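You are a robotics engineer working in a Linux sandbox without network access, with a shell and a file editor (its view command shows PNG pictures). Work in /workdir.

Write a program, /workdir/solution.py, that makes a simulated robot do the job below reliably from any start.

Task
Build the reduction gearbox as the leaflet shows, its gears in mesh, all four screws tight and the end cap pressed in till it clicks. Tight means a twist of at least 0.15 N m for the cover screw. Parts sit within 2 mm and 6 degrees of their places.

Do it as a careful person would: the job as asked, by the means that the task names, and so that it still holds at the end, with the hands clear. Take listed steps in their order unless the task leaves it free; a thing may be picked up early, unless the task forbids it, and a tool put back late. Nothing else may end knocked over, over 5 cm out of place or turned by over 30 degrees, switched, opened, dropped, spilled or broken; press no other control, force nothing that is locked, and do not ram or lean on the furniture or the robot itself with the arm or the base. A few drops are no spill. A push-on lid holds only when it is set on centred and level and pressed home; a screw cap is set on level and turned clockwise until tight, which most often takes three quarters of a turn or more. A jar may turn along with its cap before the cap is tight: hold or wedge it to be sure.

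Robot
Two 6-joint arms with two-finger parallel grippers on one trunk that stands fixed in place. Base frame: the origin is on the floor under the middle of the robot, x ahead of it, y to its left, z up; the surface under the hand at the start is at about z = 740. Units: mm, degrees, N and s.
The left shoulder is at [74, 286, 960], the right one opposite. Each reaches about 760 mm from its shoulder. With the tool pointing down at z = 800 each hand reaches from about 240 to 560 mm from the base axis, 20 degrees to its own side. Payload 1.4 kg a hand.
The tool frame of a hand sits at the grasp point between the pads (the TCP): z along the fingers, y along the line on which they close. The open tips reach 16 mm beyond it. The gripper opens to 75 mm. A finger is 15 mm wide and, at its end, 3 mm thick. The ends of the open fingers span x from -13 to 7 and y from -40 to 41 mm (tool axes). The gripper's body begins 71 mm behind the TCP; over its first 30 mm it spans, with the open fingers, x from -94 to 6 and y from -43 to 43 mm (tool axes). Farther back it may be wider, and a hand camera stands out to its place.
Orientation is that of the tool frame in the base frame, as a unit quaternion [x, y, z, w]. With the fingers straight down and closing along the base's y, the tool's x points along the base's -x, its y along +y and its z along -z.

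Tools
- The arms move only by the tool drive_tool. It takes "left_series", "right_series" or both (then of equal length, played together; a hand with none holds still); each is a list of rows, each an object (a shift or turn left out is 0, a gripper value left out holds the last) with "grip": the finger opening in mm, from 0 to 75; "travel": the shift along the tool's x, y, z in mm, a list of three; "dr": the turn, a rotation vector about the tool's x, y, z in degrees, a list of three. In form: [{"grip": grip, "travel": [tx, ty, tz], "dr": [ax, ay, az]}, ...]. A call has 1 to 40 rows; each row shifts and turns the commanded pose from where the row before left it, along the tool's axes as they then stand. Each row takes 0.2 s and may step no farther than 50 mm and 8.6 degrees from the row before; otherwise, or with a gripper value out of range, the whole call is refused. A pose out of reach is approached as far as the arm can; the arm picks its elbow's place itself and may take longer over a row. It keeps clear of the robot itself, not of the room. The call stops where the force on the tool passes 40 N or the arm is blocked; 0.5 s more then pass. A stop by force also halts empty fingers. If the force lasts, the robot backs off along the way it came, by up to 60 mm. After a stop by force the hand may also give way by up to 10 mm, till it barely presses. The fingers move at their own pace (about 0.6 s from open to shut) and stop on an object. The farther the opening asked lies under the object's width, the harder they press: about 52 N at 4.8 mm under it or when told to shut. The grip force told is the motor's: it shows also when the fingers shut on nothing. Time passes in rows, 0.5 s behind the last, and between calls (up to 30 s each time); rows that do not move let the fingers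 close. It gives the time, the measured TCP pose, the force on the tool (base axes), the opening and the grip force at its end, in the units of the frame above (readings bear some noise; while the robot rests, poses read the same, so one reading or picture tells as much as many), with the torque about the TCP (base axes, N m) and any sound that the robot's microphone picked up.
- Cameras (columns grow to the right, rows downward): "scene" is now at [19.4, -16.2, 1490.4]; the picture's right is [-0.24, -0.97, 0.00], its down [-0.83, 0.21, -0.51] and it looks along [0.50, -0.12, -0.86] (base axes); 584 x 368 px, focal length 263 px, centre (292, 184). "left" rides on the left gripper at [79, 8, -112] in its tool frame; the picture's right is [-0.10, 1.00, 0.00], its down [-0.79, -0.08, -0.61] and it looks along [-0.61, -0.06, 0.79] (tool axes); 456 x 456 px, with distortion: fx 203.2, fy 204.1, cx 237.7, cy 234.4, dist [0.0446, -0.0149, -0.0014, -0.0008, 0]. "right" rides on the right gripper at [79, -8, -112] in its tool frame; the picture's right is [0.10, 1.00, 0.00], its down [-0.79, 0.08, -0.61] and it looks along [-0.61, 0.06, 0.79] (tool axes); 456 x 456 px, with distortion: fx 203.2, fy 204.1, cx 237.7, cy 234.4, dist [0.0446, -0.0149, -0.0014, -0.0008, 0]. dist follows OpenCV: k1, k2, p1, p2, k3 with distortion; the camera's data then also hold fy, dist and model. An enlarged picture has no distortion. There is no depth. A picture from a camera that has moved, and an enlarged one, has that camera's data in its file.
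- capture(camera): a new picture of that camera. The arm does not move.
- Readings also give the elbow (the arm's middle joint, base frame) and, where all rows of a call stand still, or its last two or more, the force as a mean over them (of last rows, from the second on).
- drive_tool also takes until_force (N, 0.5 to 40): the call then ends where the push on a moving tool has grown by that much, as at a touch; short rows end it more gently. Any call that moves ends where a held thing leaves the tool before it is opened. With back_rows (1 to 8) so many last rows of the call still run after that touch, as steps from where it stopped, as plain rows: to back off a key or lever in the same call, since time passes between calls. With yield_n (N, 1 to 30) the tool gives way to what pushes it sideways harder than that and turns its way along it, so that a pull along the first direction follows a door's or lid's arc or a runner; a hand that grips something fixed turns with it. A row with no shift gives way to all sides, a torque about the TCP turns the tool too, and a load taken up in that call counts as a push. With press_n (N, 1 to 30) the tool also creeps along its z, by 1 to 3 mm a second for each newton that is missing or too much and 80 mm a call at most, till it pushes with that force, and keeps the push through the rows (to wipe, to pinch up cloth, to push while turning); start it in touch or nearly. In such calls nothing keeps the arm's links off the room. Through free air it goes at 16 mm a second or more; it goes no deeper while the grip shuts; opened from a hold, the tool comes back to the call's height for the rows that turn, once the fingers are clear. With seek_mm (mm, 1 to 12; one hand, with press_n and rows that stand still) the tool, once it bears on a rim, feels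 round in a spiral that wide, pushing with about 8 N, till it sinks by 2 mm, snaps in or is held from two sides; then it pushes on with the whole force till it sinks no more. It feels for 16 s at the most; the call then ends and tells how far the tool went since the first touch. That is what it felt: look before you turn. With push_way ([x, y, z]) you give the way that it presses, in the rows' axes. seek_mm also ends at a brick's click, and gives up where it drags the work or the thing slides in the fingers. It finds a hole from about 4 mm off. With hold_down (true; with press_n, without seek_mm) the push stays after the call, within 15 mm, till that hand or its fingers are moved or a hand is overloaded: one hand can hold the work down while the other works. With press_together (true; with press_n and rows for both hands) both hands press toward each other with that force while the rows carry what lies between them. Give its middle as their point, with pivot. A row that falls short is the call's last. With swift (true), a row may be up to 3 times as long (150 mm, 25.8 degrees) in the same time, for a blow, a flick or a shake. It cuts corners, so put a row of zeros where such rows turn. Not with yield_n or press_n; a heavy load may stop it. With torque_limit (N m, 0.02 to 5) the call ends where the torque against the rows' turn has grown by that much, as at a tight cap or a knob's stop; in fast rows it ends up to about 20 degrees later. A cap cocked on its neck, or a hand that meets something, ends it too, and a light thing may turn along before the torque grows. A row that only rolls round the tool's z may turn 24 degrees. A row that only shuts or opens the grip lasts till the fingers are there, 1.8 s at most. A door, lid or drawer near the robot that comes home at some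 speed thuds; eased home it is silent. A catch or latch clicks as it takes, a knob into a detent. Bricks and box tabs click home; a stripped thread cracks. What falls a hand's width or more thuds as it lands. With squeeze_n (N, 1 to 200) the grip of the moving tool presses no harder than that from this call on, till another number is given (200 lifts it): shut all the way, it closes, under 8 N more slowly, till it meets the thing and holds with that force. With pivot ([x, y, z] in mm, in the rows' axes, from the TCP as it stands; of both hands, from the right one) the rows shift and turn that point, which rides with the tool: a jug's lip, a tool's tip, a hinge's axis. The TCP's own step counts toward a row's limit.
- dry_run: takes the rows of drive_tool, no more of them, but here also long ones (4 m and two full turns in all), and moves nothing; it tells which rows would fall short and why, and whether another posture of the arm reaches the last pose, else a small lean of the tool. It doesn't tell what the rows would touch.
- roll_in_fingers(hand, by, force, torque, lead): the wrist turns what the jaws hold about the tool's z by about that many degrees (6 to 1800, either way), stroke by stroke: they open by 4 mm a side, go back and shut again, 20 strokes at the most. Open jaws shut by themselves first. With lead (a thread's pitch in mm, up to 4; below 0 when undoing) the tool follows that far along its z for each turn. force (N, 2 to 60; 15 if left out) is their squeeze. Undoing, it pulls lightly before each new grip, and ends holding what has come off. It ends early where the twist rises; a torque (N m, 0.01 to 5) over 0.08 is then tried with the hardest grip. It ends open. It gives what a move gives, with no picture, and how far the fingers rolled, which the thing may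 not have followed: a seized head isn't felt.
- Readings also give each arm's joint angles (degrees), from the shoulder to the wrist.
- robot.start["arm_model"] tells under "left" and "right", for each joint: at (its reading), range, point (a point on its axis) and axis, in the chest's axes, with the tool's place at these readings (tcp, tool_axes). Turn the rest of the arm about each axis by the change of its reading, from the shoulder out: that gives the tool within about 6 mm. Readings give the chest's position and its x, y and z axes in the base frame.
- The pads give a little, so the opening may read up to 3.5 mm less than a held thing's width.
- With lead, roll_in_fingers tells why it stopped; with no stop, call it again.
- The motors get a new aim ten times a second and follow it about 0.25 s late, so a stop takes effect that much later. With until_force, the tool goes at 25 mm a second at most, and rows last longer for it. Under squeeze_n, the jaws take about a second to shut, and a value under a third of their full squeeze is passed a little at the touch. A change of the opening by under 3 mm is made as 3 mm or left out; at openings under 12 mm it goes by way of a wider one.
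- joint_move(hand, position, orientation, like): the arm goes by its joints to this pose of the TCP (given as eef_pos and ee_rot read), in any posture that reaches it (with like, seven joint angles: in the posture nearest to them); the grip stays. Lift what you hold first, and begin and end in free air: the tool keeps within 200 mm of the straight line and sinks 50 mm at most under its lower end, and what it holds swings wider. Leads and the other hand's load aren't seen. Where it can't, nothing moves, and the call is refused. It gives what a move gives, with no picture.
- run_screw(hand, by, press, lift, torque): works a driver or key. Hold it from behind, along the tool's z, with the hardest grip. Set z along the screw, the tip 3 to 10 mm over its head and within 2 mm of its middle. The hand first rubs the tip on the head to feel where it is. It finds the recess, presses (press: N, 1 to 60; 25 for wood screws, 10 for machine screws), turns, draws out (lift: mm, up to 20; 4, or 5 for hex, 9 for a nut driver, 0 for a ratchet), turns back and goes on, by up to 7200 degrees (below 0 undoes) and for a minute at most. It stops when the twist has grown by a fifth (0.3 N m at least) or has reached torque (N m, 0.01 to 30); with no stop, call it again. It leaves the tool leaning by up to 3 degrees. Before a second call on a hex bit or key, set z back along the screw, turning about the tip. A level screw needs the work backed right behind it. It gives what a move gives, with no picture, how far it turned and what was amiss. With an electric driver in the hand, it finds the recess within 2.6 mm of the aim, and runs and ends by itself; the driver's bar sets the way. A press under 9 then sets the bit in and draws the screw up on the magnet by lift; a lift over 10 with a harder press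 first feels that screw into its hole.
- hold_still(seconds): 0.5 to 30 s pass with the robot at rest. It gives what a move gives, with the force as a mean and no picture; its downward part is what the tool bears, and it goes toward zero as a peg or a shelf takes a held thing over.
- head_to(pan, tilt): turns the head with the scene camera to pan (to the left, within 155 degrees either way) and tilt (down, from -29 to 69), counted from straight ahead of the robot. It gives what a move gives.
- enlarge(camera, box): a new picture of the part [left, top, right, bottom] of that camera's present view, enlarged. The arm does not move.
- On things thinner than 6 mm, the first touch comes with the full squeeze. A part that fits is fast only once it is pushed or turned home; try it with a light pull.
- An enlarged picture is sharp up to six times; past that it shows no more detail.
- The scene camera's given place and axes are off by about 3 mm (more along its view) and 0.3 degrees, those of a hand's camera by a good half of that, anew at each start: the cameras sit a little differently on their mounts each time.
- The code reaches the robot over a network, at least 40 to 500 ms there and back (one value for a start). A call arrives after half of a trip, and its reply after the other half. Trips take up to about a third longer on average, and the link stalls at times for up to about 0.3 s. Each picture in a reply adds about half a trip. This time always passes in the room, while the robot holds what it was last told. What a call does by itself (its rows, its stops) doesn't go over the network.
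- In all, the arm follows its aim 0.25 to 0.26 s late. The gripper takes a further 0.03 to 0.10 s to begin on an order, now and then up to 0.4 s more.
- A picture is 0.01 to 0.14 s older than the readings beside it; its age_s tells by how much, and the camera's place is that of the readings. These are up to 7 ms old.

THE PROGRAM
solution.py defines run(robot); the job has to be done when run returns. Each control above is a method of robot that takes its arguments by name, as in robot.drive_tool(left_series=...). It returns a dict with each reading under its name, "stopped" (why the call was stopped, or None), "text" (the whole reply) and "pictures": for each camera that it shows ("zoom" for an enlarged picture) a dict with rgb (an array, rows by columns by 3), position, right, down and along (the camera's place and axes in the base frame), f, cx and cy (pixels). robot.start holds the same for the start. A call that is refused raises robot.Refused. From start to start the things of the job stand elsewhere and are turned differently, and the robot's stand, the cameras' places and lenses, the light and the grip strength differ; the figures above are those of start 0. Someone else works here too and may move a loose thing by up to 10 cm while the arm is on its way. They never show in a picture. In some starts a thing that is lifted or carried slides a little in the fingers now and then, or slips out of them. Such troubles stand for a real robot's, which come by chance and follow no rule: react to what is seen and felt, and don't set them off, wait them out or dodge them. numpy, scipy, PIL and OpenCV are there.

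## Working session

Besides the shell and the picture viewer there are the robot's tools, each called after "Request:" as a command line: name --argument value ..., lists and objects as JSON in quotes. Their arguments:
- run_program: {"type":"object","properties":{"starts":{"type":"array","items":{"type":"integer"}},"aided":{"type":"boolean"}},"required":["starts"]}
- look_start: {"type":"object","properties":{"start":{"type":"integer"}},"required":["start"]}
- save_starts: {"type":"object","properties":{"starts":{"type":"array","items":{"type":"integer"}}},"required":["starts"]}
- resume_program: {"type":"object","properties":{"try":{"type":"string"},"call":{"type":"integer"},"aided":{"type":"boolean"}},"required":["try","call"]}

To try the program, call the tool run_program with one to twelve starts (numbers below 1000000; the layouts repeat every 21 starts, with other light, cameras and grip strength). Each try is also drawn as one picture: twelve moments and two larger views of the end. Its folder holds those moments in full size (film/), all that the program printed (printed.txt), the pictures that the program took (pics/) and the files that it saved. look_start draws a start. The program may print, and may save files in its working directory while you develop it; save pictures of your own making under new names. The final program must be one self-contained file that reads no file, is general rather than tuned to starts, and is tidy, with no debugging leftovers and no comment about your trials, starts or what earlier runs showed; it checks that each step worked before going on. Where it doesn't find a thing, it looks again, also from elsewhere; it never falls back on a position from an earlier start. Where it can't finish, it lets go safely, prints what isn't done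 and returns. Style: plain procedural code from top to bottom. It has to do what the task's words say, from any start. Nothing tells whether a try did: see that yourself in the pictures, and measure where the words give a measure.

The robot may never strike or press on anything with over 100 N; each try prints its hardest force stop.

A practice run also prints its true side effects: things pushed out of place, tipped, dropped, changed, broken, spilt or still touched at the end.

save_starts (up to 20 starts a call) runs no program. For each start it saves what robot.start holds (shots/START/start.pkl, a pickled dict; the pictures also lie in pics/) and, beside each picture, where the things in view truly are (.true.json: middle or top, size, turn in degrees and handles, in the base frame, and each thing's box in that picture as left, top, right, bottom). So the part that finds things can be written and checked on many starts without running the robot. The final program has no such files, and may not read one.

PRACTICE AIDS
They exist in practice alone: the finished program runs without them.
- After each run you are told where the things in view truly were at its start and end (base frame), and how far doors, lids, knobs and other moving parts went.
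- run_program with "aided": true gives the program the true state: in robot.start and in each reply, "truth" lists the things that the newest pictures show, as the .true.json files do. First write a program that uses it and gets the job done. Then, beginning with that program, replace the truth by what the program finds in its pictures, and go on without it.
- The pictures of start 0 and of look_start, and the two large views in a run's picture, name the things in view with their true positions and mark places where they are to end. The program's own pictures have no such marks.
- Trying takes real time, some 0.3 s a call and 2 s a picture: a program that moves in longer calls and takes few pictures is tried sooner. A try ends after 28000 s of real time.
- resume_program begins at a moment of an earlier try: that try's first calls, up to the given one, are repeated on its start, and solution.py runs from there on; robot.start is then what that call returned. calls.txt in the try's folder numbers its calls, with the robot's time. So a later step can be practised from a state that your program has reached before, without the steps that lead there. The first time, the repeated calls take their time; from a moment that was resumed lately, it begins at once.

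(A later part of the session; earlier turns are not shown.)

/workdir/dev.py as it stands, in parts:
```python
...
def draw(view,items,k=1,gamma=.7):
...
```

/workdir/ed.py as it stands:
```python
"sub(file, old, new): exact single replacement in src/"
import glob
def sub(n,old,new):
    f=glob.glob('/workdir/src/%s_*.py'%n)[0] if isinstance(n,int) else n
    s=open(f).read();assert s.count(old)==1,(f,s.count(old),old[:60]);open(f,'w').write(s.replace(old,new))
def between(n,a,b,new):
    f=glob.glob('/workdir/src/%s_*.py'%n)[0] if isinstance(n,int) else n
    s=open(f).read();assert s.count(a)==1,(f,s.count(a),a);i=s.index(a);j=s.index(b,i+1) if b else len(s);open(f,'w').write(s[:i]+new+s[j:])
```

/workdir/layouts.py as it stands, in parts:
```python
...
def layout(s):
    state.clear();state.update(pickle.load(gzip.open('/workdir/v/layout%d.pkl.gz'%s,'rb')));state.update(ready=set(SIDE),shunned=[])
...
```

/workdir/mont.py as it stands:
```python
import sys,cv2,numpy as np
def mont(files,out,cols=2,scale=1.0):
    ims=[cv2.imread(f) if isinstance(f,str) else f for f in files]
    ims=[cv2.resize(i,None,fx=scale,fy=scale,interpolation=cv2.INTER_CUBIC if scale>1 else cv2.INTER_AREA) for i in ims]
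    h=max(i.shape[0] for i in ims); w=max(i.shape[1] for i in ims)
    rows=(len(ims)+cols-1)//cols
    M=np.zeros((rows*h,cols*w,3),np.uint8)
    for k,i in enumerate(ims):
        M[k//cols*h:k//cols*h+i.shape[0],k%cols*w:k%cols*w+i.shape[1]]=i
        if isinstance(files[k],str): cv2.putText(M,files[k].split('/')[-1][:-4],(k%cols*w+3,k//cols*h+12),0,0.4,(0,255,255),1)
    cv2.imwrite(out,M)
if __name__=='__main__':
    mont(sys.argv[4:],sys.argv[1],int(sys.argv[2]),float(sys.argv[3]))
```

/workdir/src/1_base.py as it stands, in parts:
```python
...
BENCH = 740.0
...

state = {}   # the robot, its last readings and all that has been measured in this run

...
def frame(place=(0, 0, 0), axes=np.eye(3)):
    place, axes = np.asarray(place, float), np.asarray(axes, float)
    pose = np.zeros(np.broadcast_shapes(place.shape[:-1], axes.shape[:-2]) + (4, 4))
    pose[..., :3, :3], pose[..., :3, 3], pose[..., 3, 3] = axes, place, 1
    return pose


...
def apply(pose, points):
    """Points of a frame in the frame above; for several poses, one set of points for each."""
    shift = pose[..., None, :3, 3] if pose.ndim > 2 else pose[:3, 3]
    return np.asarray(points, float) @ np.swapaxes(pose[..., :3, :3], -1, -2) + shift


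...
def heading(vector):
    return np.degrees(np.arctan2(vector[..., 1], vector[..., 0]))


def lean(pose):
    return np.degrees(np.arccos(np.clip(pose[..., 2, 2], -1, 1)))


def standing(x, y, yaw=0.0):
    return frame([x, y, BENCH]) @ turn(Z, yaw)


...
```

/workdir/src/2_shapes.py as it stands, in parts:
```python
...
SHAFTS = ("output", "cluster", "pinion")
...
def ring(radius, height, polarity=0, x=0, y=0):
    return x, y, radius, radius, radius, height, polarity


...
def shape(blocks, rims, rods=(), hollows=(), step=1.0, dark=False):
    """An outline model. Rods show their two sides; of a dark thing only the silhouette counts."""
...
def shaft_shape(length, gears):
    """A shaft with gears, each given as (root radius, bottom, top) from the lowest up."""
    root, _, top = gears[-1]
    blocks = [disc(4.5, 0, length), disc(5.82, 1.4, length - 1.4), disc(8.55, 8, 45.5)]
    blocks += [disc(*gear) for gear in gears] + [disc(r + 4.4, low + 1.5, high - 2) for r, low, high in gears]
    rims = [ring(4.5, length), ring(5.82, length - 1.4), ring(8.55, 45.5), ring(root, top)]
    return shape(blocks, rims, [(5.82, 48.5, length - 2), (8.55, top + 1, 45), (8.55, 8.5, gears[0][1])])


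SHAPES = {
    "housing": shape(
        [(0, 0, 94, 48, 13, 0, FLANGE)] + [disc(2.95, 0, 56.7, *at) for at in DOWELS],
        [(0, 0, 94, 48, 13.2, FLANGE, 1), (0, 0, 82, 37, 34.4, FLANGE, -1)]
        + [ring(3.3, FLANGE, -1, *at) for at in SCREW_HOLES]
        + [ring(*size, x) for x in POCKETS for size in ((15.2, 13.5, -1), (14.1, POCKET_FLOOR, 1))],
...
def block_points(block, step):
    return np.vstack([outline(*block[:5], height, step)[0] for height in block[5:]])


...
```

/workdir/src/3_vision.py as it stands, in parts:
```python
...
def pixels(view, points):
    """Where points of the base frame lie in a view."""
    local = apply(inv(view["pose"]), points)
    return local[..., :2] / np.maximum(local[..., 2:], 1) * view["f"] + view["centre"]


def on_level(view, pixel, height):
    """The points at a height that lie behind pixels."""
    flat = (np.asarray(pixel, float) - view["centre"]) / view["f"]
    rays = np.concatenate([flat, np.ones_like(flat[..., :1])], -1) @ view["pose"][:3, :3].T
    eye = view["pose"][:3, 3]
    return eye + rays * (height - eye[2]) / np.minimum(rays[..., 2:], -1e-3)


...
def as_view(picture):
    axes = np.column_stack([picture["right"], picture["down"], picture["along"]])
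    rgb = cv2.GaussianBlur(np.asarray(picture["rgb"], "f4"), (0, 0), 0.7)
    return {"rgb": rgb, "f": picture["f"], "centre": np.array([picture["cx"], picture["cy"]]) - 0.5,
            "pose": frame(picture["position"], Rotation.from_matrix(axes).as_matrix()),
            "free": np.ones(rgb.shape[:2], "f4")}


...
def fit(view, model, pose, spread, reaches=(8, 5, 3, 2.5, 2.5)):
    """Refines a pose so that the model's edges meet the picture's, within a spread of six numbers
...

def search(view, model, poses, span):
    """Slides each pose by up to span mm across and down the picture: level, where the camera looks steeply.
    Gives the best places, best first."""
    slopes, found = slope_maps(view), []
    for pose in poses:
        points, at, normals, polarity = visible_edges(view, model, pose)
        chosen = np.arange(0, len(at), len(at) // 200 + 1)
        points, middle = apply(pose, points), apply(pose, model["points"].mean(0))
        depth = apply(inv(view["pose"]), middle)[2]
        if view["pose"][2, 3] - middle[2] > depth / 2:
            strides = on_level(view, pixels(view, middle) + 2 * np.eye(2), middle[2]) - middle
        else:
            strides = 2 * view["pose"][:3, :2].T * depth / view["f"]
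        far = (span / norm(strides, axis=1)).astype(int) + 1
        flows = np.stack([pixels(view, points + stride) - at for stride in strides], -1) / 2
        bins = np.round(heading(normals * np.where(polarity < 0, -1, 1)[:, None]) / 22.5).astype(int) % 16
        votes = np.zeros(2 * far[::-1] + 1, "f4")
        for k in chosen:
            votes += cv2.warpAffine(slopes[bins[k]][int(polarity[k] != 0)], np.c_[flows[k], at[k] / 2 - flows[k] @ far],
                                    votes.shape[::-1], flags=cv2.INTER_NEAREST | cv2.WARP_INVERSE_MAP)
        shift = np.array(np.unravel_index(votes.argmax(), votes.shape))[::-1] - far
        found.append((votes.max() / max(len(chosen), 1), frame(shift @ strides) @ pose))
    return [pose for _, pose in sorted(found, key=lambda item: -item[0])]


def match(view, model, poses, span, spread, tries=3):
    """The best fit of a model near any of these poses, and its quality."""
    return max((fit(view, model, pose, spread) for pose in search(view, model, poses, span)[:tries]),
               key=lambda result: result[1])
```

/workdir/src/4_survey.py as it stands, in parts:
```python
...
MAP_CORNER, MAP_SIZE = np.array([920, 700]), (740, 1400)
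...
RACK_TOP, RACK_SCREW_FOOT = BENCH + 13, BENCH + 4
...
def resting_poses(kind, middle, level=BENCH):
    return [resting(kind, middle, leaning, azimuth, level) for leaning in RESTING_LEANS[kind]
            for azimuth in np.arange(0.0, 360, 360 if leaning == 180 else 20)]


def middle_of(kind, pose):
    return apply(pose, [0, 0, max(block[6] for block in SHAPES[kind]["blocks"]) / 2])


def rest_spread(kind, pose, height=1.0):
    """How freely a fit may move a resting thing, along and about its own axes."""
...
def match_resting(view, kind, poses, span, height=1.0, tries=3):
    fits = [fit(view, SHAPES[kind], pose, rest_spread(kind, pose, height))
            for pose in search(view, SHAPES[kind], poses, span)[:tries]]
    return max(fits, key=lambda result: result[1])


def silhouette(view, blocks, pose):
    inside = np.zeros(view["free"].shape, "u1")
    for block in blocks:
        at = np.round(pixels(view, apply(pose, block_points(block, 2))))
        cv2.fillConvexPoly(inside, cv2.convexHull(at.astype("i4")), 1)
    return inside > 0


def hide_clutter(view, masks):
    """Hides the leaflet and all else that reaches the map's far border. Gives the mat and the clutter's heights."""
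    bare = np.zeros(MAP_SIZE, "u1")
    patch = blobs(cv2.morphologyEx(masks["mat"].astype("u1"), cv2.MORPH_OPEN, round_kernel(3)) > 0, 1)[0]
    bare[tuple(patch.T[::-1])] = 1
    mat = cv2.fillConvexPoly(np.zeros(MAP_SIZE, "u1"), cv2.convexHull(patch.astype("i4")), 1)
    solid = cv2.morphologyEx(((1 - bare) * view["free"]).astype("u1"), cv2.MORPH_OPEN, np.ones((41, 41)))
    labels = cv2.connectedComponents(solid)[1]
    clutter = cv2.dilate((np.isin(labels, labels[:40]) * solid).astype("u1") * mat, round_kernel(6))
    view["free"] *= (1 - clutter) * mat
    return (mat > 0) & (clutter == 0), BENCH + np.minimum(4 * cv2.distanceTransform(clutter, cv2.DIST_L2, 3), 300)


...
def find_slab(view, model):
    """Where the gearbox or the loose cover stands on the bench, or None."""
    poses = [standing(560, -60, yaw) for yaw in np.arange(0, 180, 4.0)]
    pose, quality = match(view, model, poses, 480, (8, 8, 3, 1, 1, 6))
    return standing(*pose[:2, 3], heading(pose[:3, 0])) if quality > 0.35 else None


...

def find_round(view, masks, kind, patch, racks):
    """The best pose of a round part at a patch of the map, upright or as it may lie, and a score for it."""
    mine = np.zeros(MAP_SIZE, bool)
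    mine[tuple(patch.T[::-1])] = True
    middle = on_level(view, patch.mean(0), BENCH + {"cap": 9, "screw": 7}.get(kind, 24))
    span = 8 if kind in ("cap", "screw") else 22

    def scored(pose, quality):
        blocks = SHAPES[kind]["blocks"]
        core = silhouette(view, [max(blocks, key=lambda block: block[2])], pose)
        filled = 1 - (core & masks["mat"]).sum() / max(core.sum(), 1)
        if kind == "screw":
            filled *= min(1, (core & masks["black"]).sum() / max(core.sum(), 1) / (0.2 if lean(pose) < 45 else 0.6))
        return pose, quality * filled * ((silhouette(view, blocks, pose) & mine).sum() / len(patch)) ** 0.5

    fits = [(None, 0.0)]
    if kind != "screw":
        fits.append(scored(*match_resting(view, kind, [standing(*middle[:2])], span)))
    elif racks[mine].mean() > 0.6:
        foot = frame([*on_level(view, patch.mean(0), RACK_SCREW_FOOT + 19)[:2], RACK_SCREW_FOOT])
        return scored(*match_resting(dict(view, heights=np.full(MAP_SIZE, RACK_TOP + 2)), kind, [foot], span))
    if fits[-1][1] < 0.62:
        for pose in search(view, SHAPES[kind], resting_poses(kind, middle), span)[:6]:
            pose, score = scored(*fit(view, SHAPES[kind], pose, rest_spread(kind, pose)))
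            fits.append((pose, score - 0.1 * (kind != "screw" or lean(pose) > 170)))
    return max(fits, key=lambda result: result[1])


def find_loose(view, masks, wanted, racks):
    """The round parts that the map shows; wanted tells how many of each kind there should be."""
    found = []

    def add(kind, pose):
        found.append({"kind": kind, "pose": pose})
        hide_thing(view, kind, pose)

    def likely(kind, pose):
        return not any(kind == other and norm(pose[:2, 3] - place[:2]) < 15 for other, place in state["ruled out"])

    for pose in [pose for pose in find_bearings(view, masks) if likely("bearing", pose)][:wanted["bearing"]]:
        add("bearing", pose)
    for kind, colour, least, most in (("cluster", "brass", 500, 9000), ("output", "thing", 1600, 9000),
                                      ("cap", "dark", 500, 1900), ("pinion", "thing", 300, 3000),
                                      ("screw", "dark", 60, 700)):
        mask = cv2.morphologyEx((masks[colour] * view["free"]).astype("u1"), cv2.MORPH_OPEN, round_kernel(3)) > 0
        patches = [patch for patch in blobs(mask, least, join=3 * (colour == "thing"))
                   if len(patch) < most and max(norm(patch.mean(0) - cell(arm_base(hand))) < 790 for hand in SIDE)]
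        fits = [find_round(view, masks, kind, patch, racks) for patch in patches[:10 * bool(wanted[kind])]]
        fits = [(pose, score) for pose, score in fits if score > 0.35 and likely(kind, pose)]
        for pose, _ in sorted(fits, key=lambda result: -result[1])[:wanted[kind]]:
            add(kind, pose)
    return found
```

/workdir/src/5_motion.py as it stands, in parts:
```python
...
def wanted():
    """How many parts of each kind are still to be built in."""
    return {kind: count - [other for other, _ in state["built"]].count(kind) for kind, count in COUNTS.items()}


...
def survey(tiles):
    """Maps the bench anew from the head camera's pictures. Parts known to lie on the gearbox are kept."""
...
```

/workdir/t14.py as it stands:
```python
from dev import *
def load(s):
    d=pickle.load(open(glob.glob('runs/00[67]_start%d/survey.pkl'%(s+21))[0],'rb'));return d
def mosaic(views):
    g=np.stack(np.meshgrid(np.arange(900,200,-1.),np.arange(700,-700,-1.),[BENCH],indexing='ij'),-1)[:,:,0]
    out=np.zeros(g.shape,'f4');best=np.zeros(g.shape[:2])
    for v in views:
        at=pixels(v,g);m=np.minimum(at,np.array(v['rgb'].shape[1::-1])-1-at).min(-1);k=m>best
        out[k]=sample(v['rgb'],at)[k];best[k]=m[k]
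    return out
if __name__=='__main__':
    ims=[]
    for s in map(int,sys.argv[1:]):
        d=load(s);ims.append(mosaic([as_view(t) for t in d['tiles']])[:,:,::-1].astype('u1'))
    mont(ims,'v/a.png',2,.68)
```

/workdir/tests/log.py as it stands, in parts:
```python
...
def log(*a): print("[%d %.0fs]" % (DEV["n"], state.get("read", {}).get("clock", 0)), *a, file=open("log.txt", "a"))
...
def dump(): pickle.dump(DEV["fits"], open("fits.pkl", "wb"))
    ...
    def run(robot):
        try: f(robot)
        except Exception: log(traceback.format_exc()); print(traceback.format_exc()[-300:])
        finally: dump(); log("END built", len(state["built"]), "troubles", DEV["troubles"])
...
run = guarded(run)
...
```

```bash
cd /workdir && cat > t37.py <<'E'
from layouts import *
cv2.setNumThreads(1)
s=int(sys.argv[1]);kinds=sys.argv[2:]
layout(s);d=load(s);tiles=[as_view(p) for p in d['tiles']];state['things']=[]
old=find_round;ims=[]
def find_round(view,masks,kind,patch,racks):
    t=time.time();r=old(view,masks,kind,patch,racks)
    if kind in kinds:
        print(kind,(MAP_CORNER-patch.mean(0)[::-1]).round(),len(patch),'%.2f'%r[1],r[0] is not None and (middle_of(kind,r[0]).round(),round(lean(r[0]))),'%.1fs'%(time.time()-t))
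        c=patch.mean(0).astype(int);im=draw(view,[(kind,r[0])] if r[0] is not None else [],3);ims.append(im[max(0,3*c[1]-170):3*c[1]+170,max(0,3*c[0]-170):3*c[0]+170])
    return r
import dev;dev.find_round=find_round
t=time.time();survey(tiles);print(time.time()-t)
mont([cv2.resize(i,(340,340)) for i in ims],'v/a.png',5,1)
E
python t37.py 5 output; cp v/a.png v/b.png; python t37.py 8 pinion; python - <<'E'
import cv2,numpy as np
a,b=cv2.imread('/workdir/v/a.png'),cv2.imread('/workdir/v/b.png');w=max(a.shape[1],b.shape[1])
cv2.imwrite('/workdir/v/a.png',np.vstack([np.pad(x,((0,0),(0,w-x.shape[1]),(0,0))) for x in (b,a)]))
E
```

```text
output [780.  94.] 2784 0.26 (array([744.,  89., 780.]), 21) 0.6s
21.061842918395996
pinion [519. 202.] 1244 0.15 (array([517., 191., 759.]), 67) 0.9s
17.202423334121704
```

View /workdir/v/a.png

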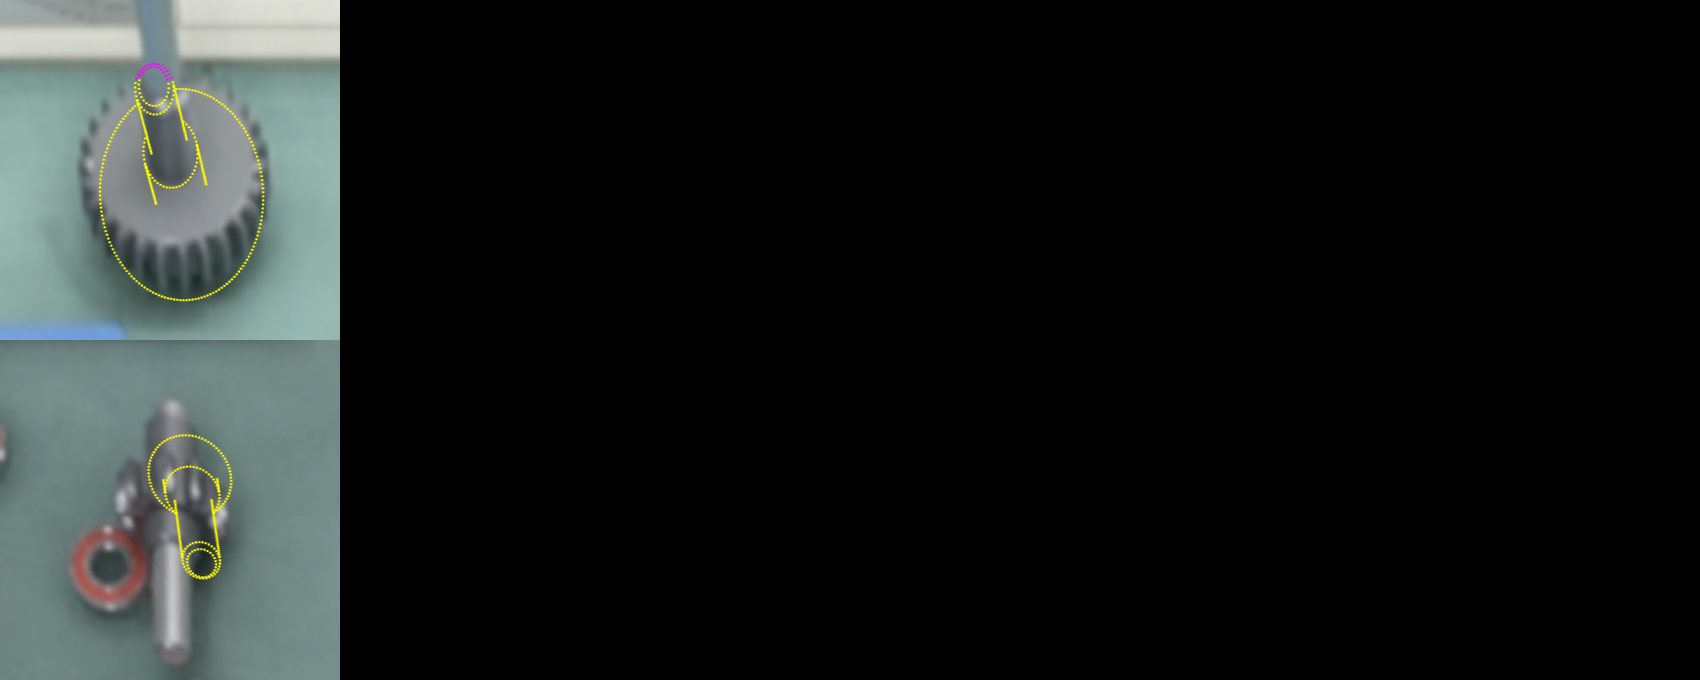

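```bash
cd /workdir && cat > t38.py <<'E'
from layouts import *
import dev,re
cv2.setNumThreads(1)
src=open('src_bak3/3_vision.py').read();new=dev.search
exec(src[src.index('def search'):src.index('def match')],dev.__dict__);oldsearch=dev.search;dev.search=new
old=find_round;K={}
def find_round(view,masks,kind,patch,racks):
    if kind==want: K['a']=(dict(view,free=view['free'].copy()),masks,kind,patch,racks)
    return old(view,masks,kind,patch,racks)
dev.find_round=find_round
for s,want in ((5,'output'),(8,'pinion')):
    layout(s);d=load(s);tiles=[as_view(p) for p in d['tiles']];state['things']=[];survey(tiles)
    pickle.dump(K['a'],open('v/fr%d.pkl'%s,'wb'))
    for f in (oldsearch,new):
        dev.search=f;r=old(*K['a']);print(s,r[1],middle_of(want,r[0]),lean(r[0]))
    view,masks,kind,patch,racks=K['a'];middle=on_level(view,patch.mean(0),BENCH+24);print(middle)
    for p in new(view,SHAPES[kind],resting_poses(kind,middle)+[standing(*middle[:2])],22)[:14]:
        p2,q=fit(view,SHAPES[kind],p,rest_spread(kind,p));print('  ',middle_of(kind,p).round(),round(lean(p)),heading(p[:3,2]).round(),'->',middle_of(kind,p2).round(),round(lean(p2)),round(q,2))
E
python t38.py
```

```text
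5 0.3228503125760285 [745.75  89.15 779.51] 24.460482457555734
5 0.261765357826791 [744.33  88.83 779.57] 21.34044337196336
[756.47  90.71 764.  ]
   [745. 108. 760.] 113 20.0 -> [745. 108. 760.] 113 0.0
   [745. 106. 760.] 113 -20.0 -> [745. 106. 761.] 112 0.5
   [739.  83. 760.] 113 40.0 -> [739.  86. 761.] 111 0.43
   [743.  91. 779.] 21 180.0 -> [744.  89. 780.] 21 0.53
   [743.  91. 779.] 21 -160.0 -> [743.  92. 779.] 19 0.44
   [733.  67. 760.] 113 80.0 -> [735.  66. 760.] 115 0.58
   [745.  79. 760.] 113 60.0 -> [746.  82. 758.] 114 0.37
   [739.  87. 779.] 21 160.0 -> [741.  87. 780.] 20 0.44
   [741.  93. 779.] 21 -140.0 -> [742.  93. 779.] 19 0.52
   [733. 110. 760.] 113 -80.0 -> [733. 111. 760.] 113 0.5
   [743.  95. 760.] 113 -40.0 -> [741.  93. 760.] 114 0.36
   [741.  89. 779.] 21 140.0 -> [742.  89. 779.] 24 0.36
   [735.  69. 760.] 113 100.0 -> [737.  68. 759.] 116 0.49
   [733.  83. 771.] 90 20.0 -> [735.  87. 768.] 94 0.78
8 0.19129622439708835 [492.44 180.48 780.25] 4.933721744312848
8 0.14638798955733562 [516.68 190.62 759.  ] 67.03951026166433
[503.33 195.38 764.  ]
   [496. 184. 763.] 63 180.0 -> [501. 187. 757.] 69 0.61
   [482. 182. 756.] 105 20.0 -> [481. 183. 754.] 107 0.64
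   [490. 191. 756.] 105 0.0 -> [491. 189. 755.] 105 0.59
   [494. 190. 757.] 90 0.0 -> [497. 191. 755.] 94 0.59
   [513. 192. 763.] 63 -160.0 -> [517. 191. 759.] 67 0.56
   [513. 188. 757.] 90 180.0 -> [517. 189. 753.] 97 0.51
   [501. 184. 757.] 90 160.0 -> [504. 186. 754.] 96 0.52
   [480. 193. 756.] 105 -20.0 -> [480. 196. 753.] 108 0.5
   [486. 174. 756.] 105 40.0 -> [486. 173. 755.] 106 0.5
   [499. 190. 757.] 90 20.0 -> [502. 190. 755.] 93 0.68
   [507. 191. 756.] 105 180.0 -> [510. 191. 752.] 111 0.47
   [505. 203. 763.] 63 -140.0 -> [506. 203. 762.] 64 0.61
   [511. 190. 763.] 63 0.0 -> [509. 190. 766.] 58 0.56
   [483. 175. 780.] 0 0.0 -> [485. 176. 780.] 4 0.46
```

```bash
cd /workdir && grep -h -B4 -A1 "left the tool" runs/017_start35/log.txt runs/025_start35/log.txt | cut -c1-170; grep -h "plan output" runs/031_start77/log.txt runs/031_start63/log.txt | cut -c1-150; grep -h "plan screw" runs/031_start63/log.txt | head -3 | cut -c1-150; ls runs/031_start63/film; grep -h "look . \w* q" runs/031_start{63,70,77,81}/log.txt | awk '{print}' | head -0; python - <<'E'
import re
for s in (63,70,77,81):
    L=open('/workdir/runs/031_start%d/log.txt'%s).read().split('\n');o=[]
    for a,b in zip(L,L[1:]):
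        if 'picked' in a and 'look' in b and 'gearbox' not in b: o.append(re.sub(r'\s+',' ',b.split('look')[1])[2:])
    print(s,*o,sep='\n   ')
E
```

```text
[186 307s]  look cover q 0.88 [ 0.77  0.75 -0.28  0.03  0.13 -0.01]
[188 309s]  look cover q 0.89 [ 1.49  0.89  0.06  0.08 -0.    0.18]
[190 311s]  look cover q 0.88 [-0.45  0.15 -0.48  0.07 -0.04  0.03]
[192 315s]  picked 18.2 50.1 [-2.89  0.1  -0.81  0.18 -0.62 -0.1 ]
[193 317s] STOP drive_tool stopped in row 3 (right hand): the held thing left the tool; the commanded pose is now the measured one
[193 317s] Traceback (most recent call last):
--
    require(not stopped, stopped)
    ~~~~~~~^^^^^^^^^^^^^^^^^^^^^^
  File "solution.py", line 27, in require
    raise Trouble(trouble)
<run_path>.Trouble: stopped in row 3 (right hand): the held thing left the tool; the commanded pose is now the measured one

--
[386 613s]  look screw q 0.53 [-1.45  1.52  0.86 -0.11 -0.1  -0.  ]
[386 613s] screw [78.55 36.52 44.77] lean 0.1 want 43.904953814504715
[387 617s] turned 210 depth 5.8 [ 5.38 -0.19 -0.58 -0.02 -1.4  -0.  ] F [-4.4, -0.2, 0.4] T [-0.06, -0.01, 0.03] 11.6 50.3
[388 620s] back [ 4.85 -2.56  1.3  -0.65 -1.12 -0.45] F [-0.8, 0.5, 0.6] T [0.01, 0.03, -0.02] 22.4 0.0
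[389 622s] STOP drive_tool stopped in row 2 (left hand): the held thing left the tool; the commanded pose is now the measured one
[389 622s] turned 18 depth 5.9 [11.08  3.27  0.25  0.52 -2.93  0.01] F [1.0, 0.7, -0.4] T [0.05, -0.02, 0.04] 0.0 38.5
--
[400 654s]  snap
[401 658s] back [ 3.53 -3.77  0.06 -0.7  -0.96 -0.21] F [-0.5, -0.7, 0.6] T [0.01, 0.01, -0.04] 22.6 0.0
[402 658s]  look screw q 0.50 [-1.89  1.37  0.41 -0.06 -0.04 -0.  ]
[402 658s] screw [78.11 36.37 41.31] lean 0.1 want 40.9
[403 662s] STOP drive_tool stopped in row 11 (left hand): the held thing left the tool; the commanded pose is now the measured one
[403 662s] turned 114 depth 8.1 [11.23  0.74  1.9   0.12 -2.32  0.  ] F [-1.8, -0.2, 1.1] T [-0.01, -0.09, 0.04] 0.0 38.4
[99 153s]  plan output [412. 507. 740.] lean 0 left cost 0.00 final w 11.6 gap 6 tilts 0 0 0.7s
[114 169s]  plan output [415. 509. 740.] lean 0 left cost 0.00 final w 11.6 gap 6 tilts -0 0 0.7s
[173 292s]  plan output [471. 103. 740.] lean 0 left cost 0.30 final w 11.6 gap 6 tilts 10 10 0.6s
[189 318s]  plan output [471. 105. 741.] lean 21 left cost 0.32 final w 11.6 gap 6 tilts 2 20 0.5s
[535 809s]  plan screw [ 479. -298.  743.] lean 79 right cost 2.20 final w 13 gap 6 tilts 37 -42 0.4s
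[552 827s]  plan screw [ 479. -298.  743.] lean 78 right cost 3.25 final w 13 gap 6 tilts 36 -42 2.1s
[552 827s]  plan screw [ 512. -371.  743.] lean 79 right cost 3.99 final w 13 gap 6 tilts 16 -63 1.8s
00_0s.png
01_45s.png
02_97s.png
03_136s.png
04_218s.png
05_306s.png
06_442s.png
07_619s.png
08_851s.png
09_998s.png
10_1186s.png
11_1320s.png
63
    bearing q 0.96 [-0.5 -0.1 -0.5 0.1 0.2 -0. ]
    bearing q 0.94 [ 0.5 0.9 0.6 0.3 -0.4 0. ]
    bearing q 0.92 [ 0.9 0.3 -0.2 0.1 -0.3 -0. ]
    output q 0.84 [ 2.7 -1.5 -0.6 0.5 0.4 -0. ]
    cluster q 0.81 [ 0.3 1.1 -0.2 1.1 0.8 -0. ]
    pinion q 0.75 [ 0.1 -0.3 -0.7 0. 0.1 -0. ]
    cover q 0.85 [-1.2 0. -0. 0.2 -0.1 -0.4]
    bearing q 0.93 [ 0. -0.1 -0.2 -0.1 -0.4 0. ]
    bearing q 0.92 [-0.1 -0.2 -0.3 -0. 0.3 -0. ]
    bearing q 0.96 [-0.2 0. -0.1 0.2 -0.1 -0. ]
    bearing q 0.91 [-0.3 0.1 -0.1 0.2 0. -0. ]
    bearing q 0.95 [-0.3 -0. 0.3 -0.2 0.1 -0. ]
    bearing q 0.91 [ 0.2 -0.2 -0.3 0. -0.5 -0. ]
    screw q 0.85 [-0.1 0. 0. -0. 0. 0. ]
70
    bearing q 0.93 [ 1.6 0.4 -0. 0. -0.1 0. ]
    bearing q 0.89 [ 0.8 1.1 -0.5 0.6 -0.7 -0. ]
    bearing q 0.90 [ 1. -0.3 -0.2 0.2 -0.5 -0. ]
    output q 0.73 [-0.5 -0.2 1.2 -0.3 -0. 0. ]
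    cluster q 0.83 [ 0.1 -0.2 -0.4 -0.2 -0. -0. ]
    pinion q 0.72 [-0. -0.2 0.8 0. -0. -0. ]
    cover q 0.87 [-0.2 0.1 0.5 0.3 -0.2 -0.1]
    bearing q 0.89 [ 0.4 0.1 -0. -0.5 -0.3 -0. ]
    bearing q 0.93 [-0.4 0.1 0.3 0.6 -0. 0. ]
    bearing q 0.91 [-0. -0. 0.1 0.3 0. 0. ]
    screw q 0.91 [ 0.2 -0.1 0. -0. 0. 0. ]
    screw q 0.66 [ 0.1 0.1 0.3 0.3 -0. 0. ]
    screw q 0.77 [-0.1 0.3 -0.2 0.7 -0.4 0. ]
77
    bearing q 0.89 [-0.3 0.1 0.3 -0.1 0.1 -0. ]
    bearing q 0.95 [ 0.1 -0.1 0.4 -0. -0. -0. ]
    bearing q 0.99 [-0.5 0.1 -0.2 0.1 0. 0. ]
    output q 0.90 [ 0.3 -0.2 0.5 -0.1 -0.3 -0. ]
    cluster q 0.76 [ 0.2 -0.3 0.1 -0.2 -0.2 0. ]
    pinion q 0.73 [-0.4 0.9 1. 0.8 -0.1 -0. ]
    cover q 0.85 [-0. 0. 0. -0. 0.2 -0. ]
    bearing q 0.94 [-0.5 -0. -0.1 -0.1 0.4 0. ]
    bearing q 0.94 [-0.4 0.1 0.4 0.3 0.1 0. ]
    bearing q 0.94 [-0.2 -0. 0.2 0. 0.1 0. ]
    screw q 0.98 [ 0.9 0.1 -1.7 0. 0. 0. ]
    screw q 0.98 [-0.5 0.1 0. 0. 0. 0. ]
    screw q 0.68 [-0.2 0.1 -1.2 0.1 0.2 -0. ]
81
    bearing q 0.91 [ 0.5 -0.5 -0.7 -0.1 0.2 0. ]
    bearing q 0.93 [-0.4 0.1 0.1 0.3 0. -0. ]
    bearing q 0.94 [ 0.5 -0.1 0.3 -0.1 0.2 -0. ]
    output q 0.87 [-0.2 0.2 0.1 0.3 -0. -0. ]
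    cluster q 0.87 [ 1.4 -0.2 -0.7 0.6 -0. 0. ]
    pinion q 0.76 [ 0.4 -0.3 -0.8 -0.2 0.1 0. ]
    cover q 0.83 [-0.8 -0.1 0.5 0.2 -0.1 -0.3]
    bearing q 0.92 [-0.4 -0.2 -0.3 0. 0.2 -0. ]
    bearing q 0.94 [-0.2 -0.2 -0.2 -0.1 0.3 0. ]
    bearing q 0.97 [-0. -0.1 0.7 0.2 0. 0. ]
    screw q 0.95 [ 0.3 0.1 -0. -0. -0. -0. ]
    screw q 0.79 [-0.3 -0.4 0.6 0.1 -1.6 -0. ]
    screw q 0.71 [-0.9 -0.1 -1.3 -0.2 -0.4 0. ]
    screw q 0.62 [ 0.4 -0.4 -0.3 -0.3 0. -0. ]
    cap q 0.89 [0.1 0.2 0.7 0.2 0.1 0. ]
```

```bash
cd /workdir && cat > t39.py <<'E'
from layouts import *
cv2.setNumThreads(1)
ims=[]
for s in (5,8):
    view,masks,kind,patch,racks=pickle.load(open('v/fr%d.pkl'%s,'rb'));t=time.time()
    mine=np.zeros(MAP_SIZE,bool);mine[tuple(patch.T[::-1])]=True;blocks=SHAPES[kind]['blocks'];height=BENCH+24;middle=on_level(view,patch.mean(0),height)
    def likeness(pose):
        inside=silhouette(view,blocks,pose)&(view['free']>0);return (inside&mine).sum()/(inside|mine).sum()
    def centred(pose):
        inside=np.argwhere(silhouette(view,blocks,pose)&(view['free']>0))[:,::-1]
        return frame(middle-on_level(view,inside.mean(0),height))@pose
    P=sorted(map(centred,resting_poses(kind,middle)+[standing(*middle[:2])]),key=likeness)[::-1][:8];print(time.time()-t)
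    c=patch.mean(0).astype(int);crop=lambda im:im[3*c[1]-170:3*c[1]+170,3*c[0]-170:3*c[0]+170]
    ims.append(crop(cv2.resize(np.dstack([mine*255,view['free']*80,masks['mat']*0]).astype('u1'),None,fx=3,fy=3)))
    for k,p in enumerate(P):
        p2,q=match_resting(view,kind,[p],4);print('  ',middle_of(kind,p).round(),round(lean(p)),heading(p[:3,2]).round(),'iou %.2f'%likeness(p),'->',middle_of(kind,p2).round(),round(lean(p2)),round(q,2),'iou %.2f'%likeness(p2))
        if k<4: ims.append(crop(draw(view,[(kind,p2)],3)))
mont(ims,'v/a.png',5,1)
E
python t39.py
```

```text
0.8998973369598389
   [766.  98. 779.] 21 60.0 iou 0.78 -> [760.  90. 780.] 19 0.53 iou 0.58
   [768.  96. 779.] 21 40.0 iou 0.78 -> [761.  90. 780.] 19 0.52 iou 0.59
   [769.  94. 779.] 21 20.0 iou 0.77 -> [761.  91. 781.] 9 0.66 iou 0.70
   [764. 100. 779.] 21 80.0 iou 0.76 -> [762.  91. 780.] 12 0.5 iou 0.67
   [762. 100. 779.] 21 100.0 iou 0.76 -> [759.  94. 779.] 17 0.43 iou 0.66
   [769.  91. 779.] 21 0.0 iou 0.75 -> [761.  91. 782.] 1 0.81 iou 0.73
   [769.  89. 779.] 21 -20.0 iou 0.75 -> [761.  90. 782.] 1 0.82 iou 0.73
   [765.  92. 780.] 0 0.0 iou 0.75 -> [763.  91. 780.] 1 0.83 iou 0.73
0.7540428638458252
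   [502. 197. 757.] 90 180.0 iou 0.75 -> [507. 198. 754.] 95 0.66 iou 0.71
   [503. 198. 756.] 105 180.0 iou 0.69 -> [510. 191. 752.] 111 0.44 iou 0.35
   [510. 200. 756.] 105 0.0 iou 0.61 -> [504. 202. 757.] 103 0.88 iou 0.51
   [498. 198. 763.] 63 180.0 iou 0.58 -> [494. 194. 761.] 65 0.62 iou 0.52
   [510. 200. 757.] 90 0.0 iou 0.55 -> [506. 200. 755.] 94 0.79 iou 0.53
   [502. 200. 756.] 105 160.0 iou 0.55 -> [508. 195. 757.] 103 0.52 iou 0.47
   [500. 196. 763.] 63 -160.0 iou 0.52 -> [505. 191. 764.] 62 0.57 iou 0.49
   [497. 201. 763.] 63 160.0 iou 0.52 -> [506. 198. 760.] 65 0.54 iou 0.50
```

View /workdir/v/a.png

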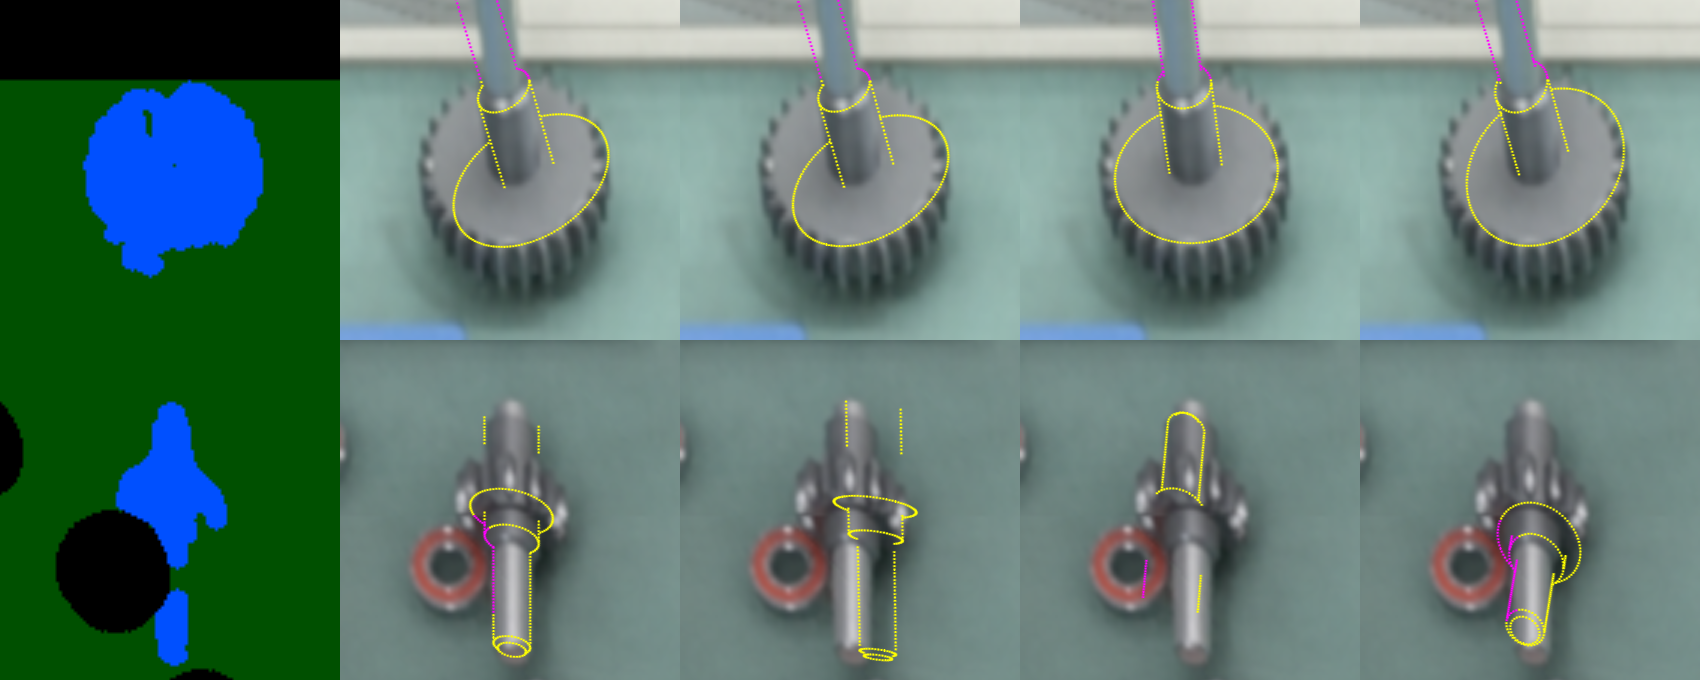

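```bash
cd /workdir && cat > e4.py <<'E'
from ed import *
sub(2,'''    rims = [ring(4.5, length), ring(5.82, length - 1.4), ring(8.55, 45.5), ring(root, top)]
''','''    rims = [ring(4.5, length), ring(5.82, length - 1.4), ring(8.55, 45.5), ring(root, top), ring(8.55, 8), ring(4.5, 0)]
''')
between(4,'def silhouette','def hide_clutter','''def silhouette(view, blocks, pose):
    inside = np.zeros(view["free"].shape, "u1")
    for block in blocks:
        at = np.round(pixels(view, apply(pose, block_points(block, 2))))
        cv2.fillConvexPoly(inside, cv2.convexHull(at.astype("i4")), 1)
    return inside > 0


''')
between(4,'def find_round','def find_loose','''def find_round(view, masks, kind, patch, racks):
    """The best pose of a round part at a patch of the map, upright or as it may lie, and a score for it."""
    mine, shown, blocks = np.zeros(MAP_SIZE, bool), view["free"] > 0, SHAPES[kind]["blocks"]
    mine[tuple(patch.T[::-1])] = True
    middle = on_level(view, patch.mean(0), BENCH + {"cap": 9, "screw": 7}.get(kind, 24))
    span = 22 if kind in SHAFTS else 8

    def scored(pose, quality):
        core = silhouette(view, [max(blocks, key=lambda block: block[2])], pose)
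        filled = 1 - (core & masks["mat"]).sum() / max(core.sum(), 1)
        if kind == "screw":
            filled *= min(1, (core & masks["black"]).sum() / max(core.sum(), 1) / (0.2 if lean(pose) < 45 else 0.6))
        return pose, quality * filled * ((silhouette(view, blocks, pose) & mine).sum() / len(patch)) ** 0.5

    def centred(pose):
        moments = cv2.moments((silhouette(view, blocks, pose) & shown).astype("u1"))
        centre = np.array([moments["m10"], moments["m01"]]) / max(moments["m00"], 1)
        return frame(middle - on_level(view, centre, middle[2])) @ pose

    def likeness(pose):
        inside = silhouette(view, blocks, pose) & shown
        return (inside & mine).sum() / (inside | mine).sum()

    fits = [(None, 0.0)]
    if kind != "screw":
        fits.append(scored(*match_resting(view, kind, [standing(*middle[:2])], span)))
    elif racks[mine].mean() > 0.6:
        foot = frame([*on_level(view, patch.mean(0), RACK_SCREW_FOOT + 19)[:2], RACK_SCREW_FOOT])
        return scored(*match_resting(dict(view, heights=np.full(MAP_SIZE, RACK_TOP + 2)), kind, [foot], span))
    if fits[-1][1] < 0.62 and kind in SHAFTS:
        poses = sorted(map(centred, resting_poses(kind, middle) + [standing(*middle[:2])]), key=likeness)[-8:]
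        tried = [match_resting(view, kind, [pose], 4) for pose in poses]
        fits.append(scored(*max(tried, key=lambda result: result[1] * likeness(result[0]) ** 2)))
    elif fits[-1][1] < 0.62:
        for pose in search(view, SHAPES[kind], resting_poses(kind, middle), span)[:6]:
            pose, score = scored(*fit(view, SHAPES[kind], pose, rest_spread(kind, pose)))
            fits.append((pose, score - 0.1 * (lean(pose) > 170)))
    return max(fits, key=lambda result: result[1])


''')
sub(4,'''        for pose, _ in sorted(fits, key=lambda result: -result[1])[:wanted[kind]]:
            add(kind, pose)
''','''        taken = []
        for pose, _ in sorted(fits, key=lambda result: -result[1]):
            if len(taken) < wanted[kind] and all(norm(middle_of(kind, pose) - other) > 10 for other in taken):
                taken.append(middle_of(kind, pose))
                add(kind, pose)
''')
sub(4,'''match(view, model, poses, 480, (8, 8, 3, 1, 1, 6))''','''match(view, model, poses, (480, 300), (8, 8, 3, 1, 1, 6))''')
sub(1,'''state = {}''','''cv2.setNumThreads(1)
state = {}''')
E
python e4.py; (python layouts.py 0 1 2 3 4 5 6 7 8 9 > /tmp/l1.txt &  python layouts.py 10 11 12 13 14 15 16 17 18 19 > /tmp/l2.txt; wait); cat /tmp/l1.txt /tmp/l2.txt
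```

```text
0 22.2s err 1.9
1 15.8s err 3.9
2 16.2s err 1.8
3 16.2s err 2.1
4 16.3s err 2.2
5 16.7s err 2.7
6 23.2s err 3.2
7 21.7s MISS screw [506.0, -535.0, 745.0] err 2.7
8 26.7s err 2.7
9 27.2s err 1.5
10 18.5s err 3.9
11 16.4s err 3.9
12 15.6s err 2.2
13 16.0s EXTRA bearing [613. 121. 744.] EXTRA bearing [666.  24. 744.] EXTRA screw [ 465. -202.  746.] err 2.5
14 23.1s err 2.3
15 27.2s MISS screw [471.0, -389.0, 745.0] EXTRA screw [ 464. -381.  746.] err 2.2
16 20.9s EXTRA screw [ 583. -127.  746.] err 2.1
17 29.1s EXTRA screw [ 578. -421.  746.] err 1.8
18 29.0s err 3.5
19 20.7s err 3.4
```

```bash
cd /workdir && cat > t40.py <<'E'
from layouts import *
import cProfile,pstats
layout(3);d=load(3);tiles=[as_view(p) for p in d['tiles']];state['things']=[]
cProfile.run('survey(tiles)','/tmp/p');pstats.Stats('/tmp/p').sort_stats('tottime').print_stats(9)
E
python t40.py | tail -16 | cut -c1-150
```

```text
   Ordered by: internal time
   List reduced from 279 to 9 due to restriction <9>

   ncalls  tottime  percall  cumtime  percall filename:lineno(function)
    28071    9.469    0.000    9.469    0.000 {warpAffine}
     6582    3.335    0.001    3.514    0.001 /workdir/src/2_shapes.py:96(block_distance)
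    14068    2.102    0.000    2.102    0.000 {method 'reduce' of 'numpy.ufunc' objects}
       28    1.870    0.067   17.219    0.615 /workdir/src/3_vision.py:178(search)
     4492    0.774    0.000    2.216    0.000 /workdir/src/2_shapes.py:25(outline)
      448    0.585    0.001    5.010    0.011 /workdir/src/3_vision.py:81(visible_edges)
       28    0.404    0.014    1.870    0.067 /workdir/src/3_vision.py:164(slope_maps)
    10285    0.398    0.000    0.450    0.000 /workdir/src/1_base.py:58(apply)
```

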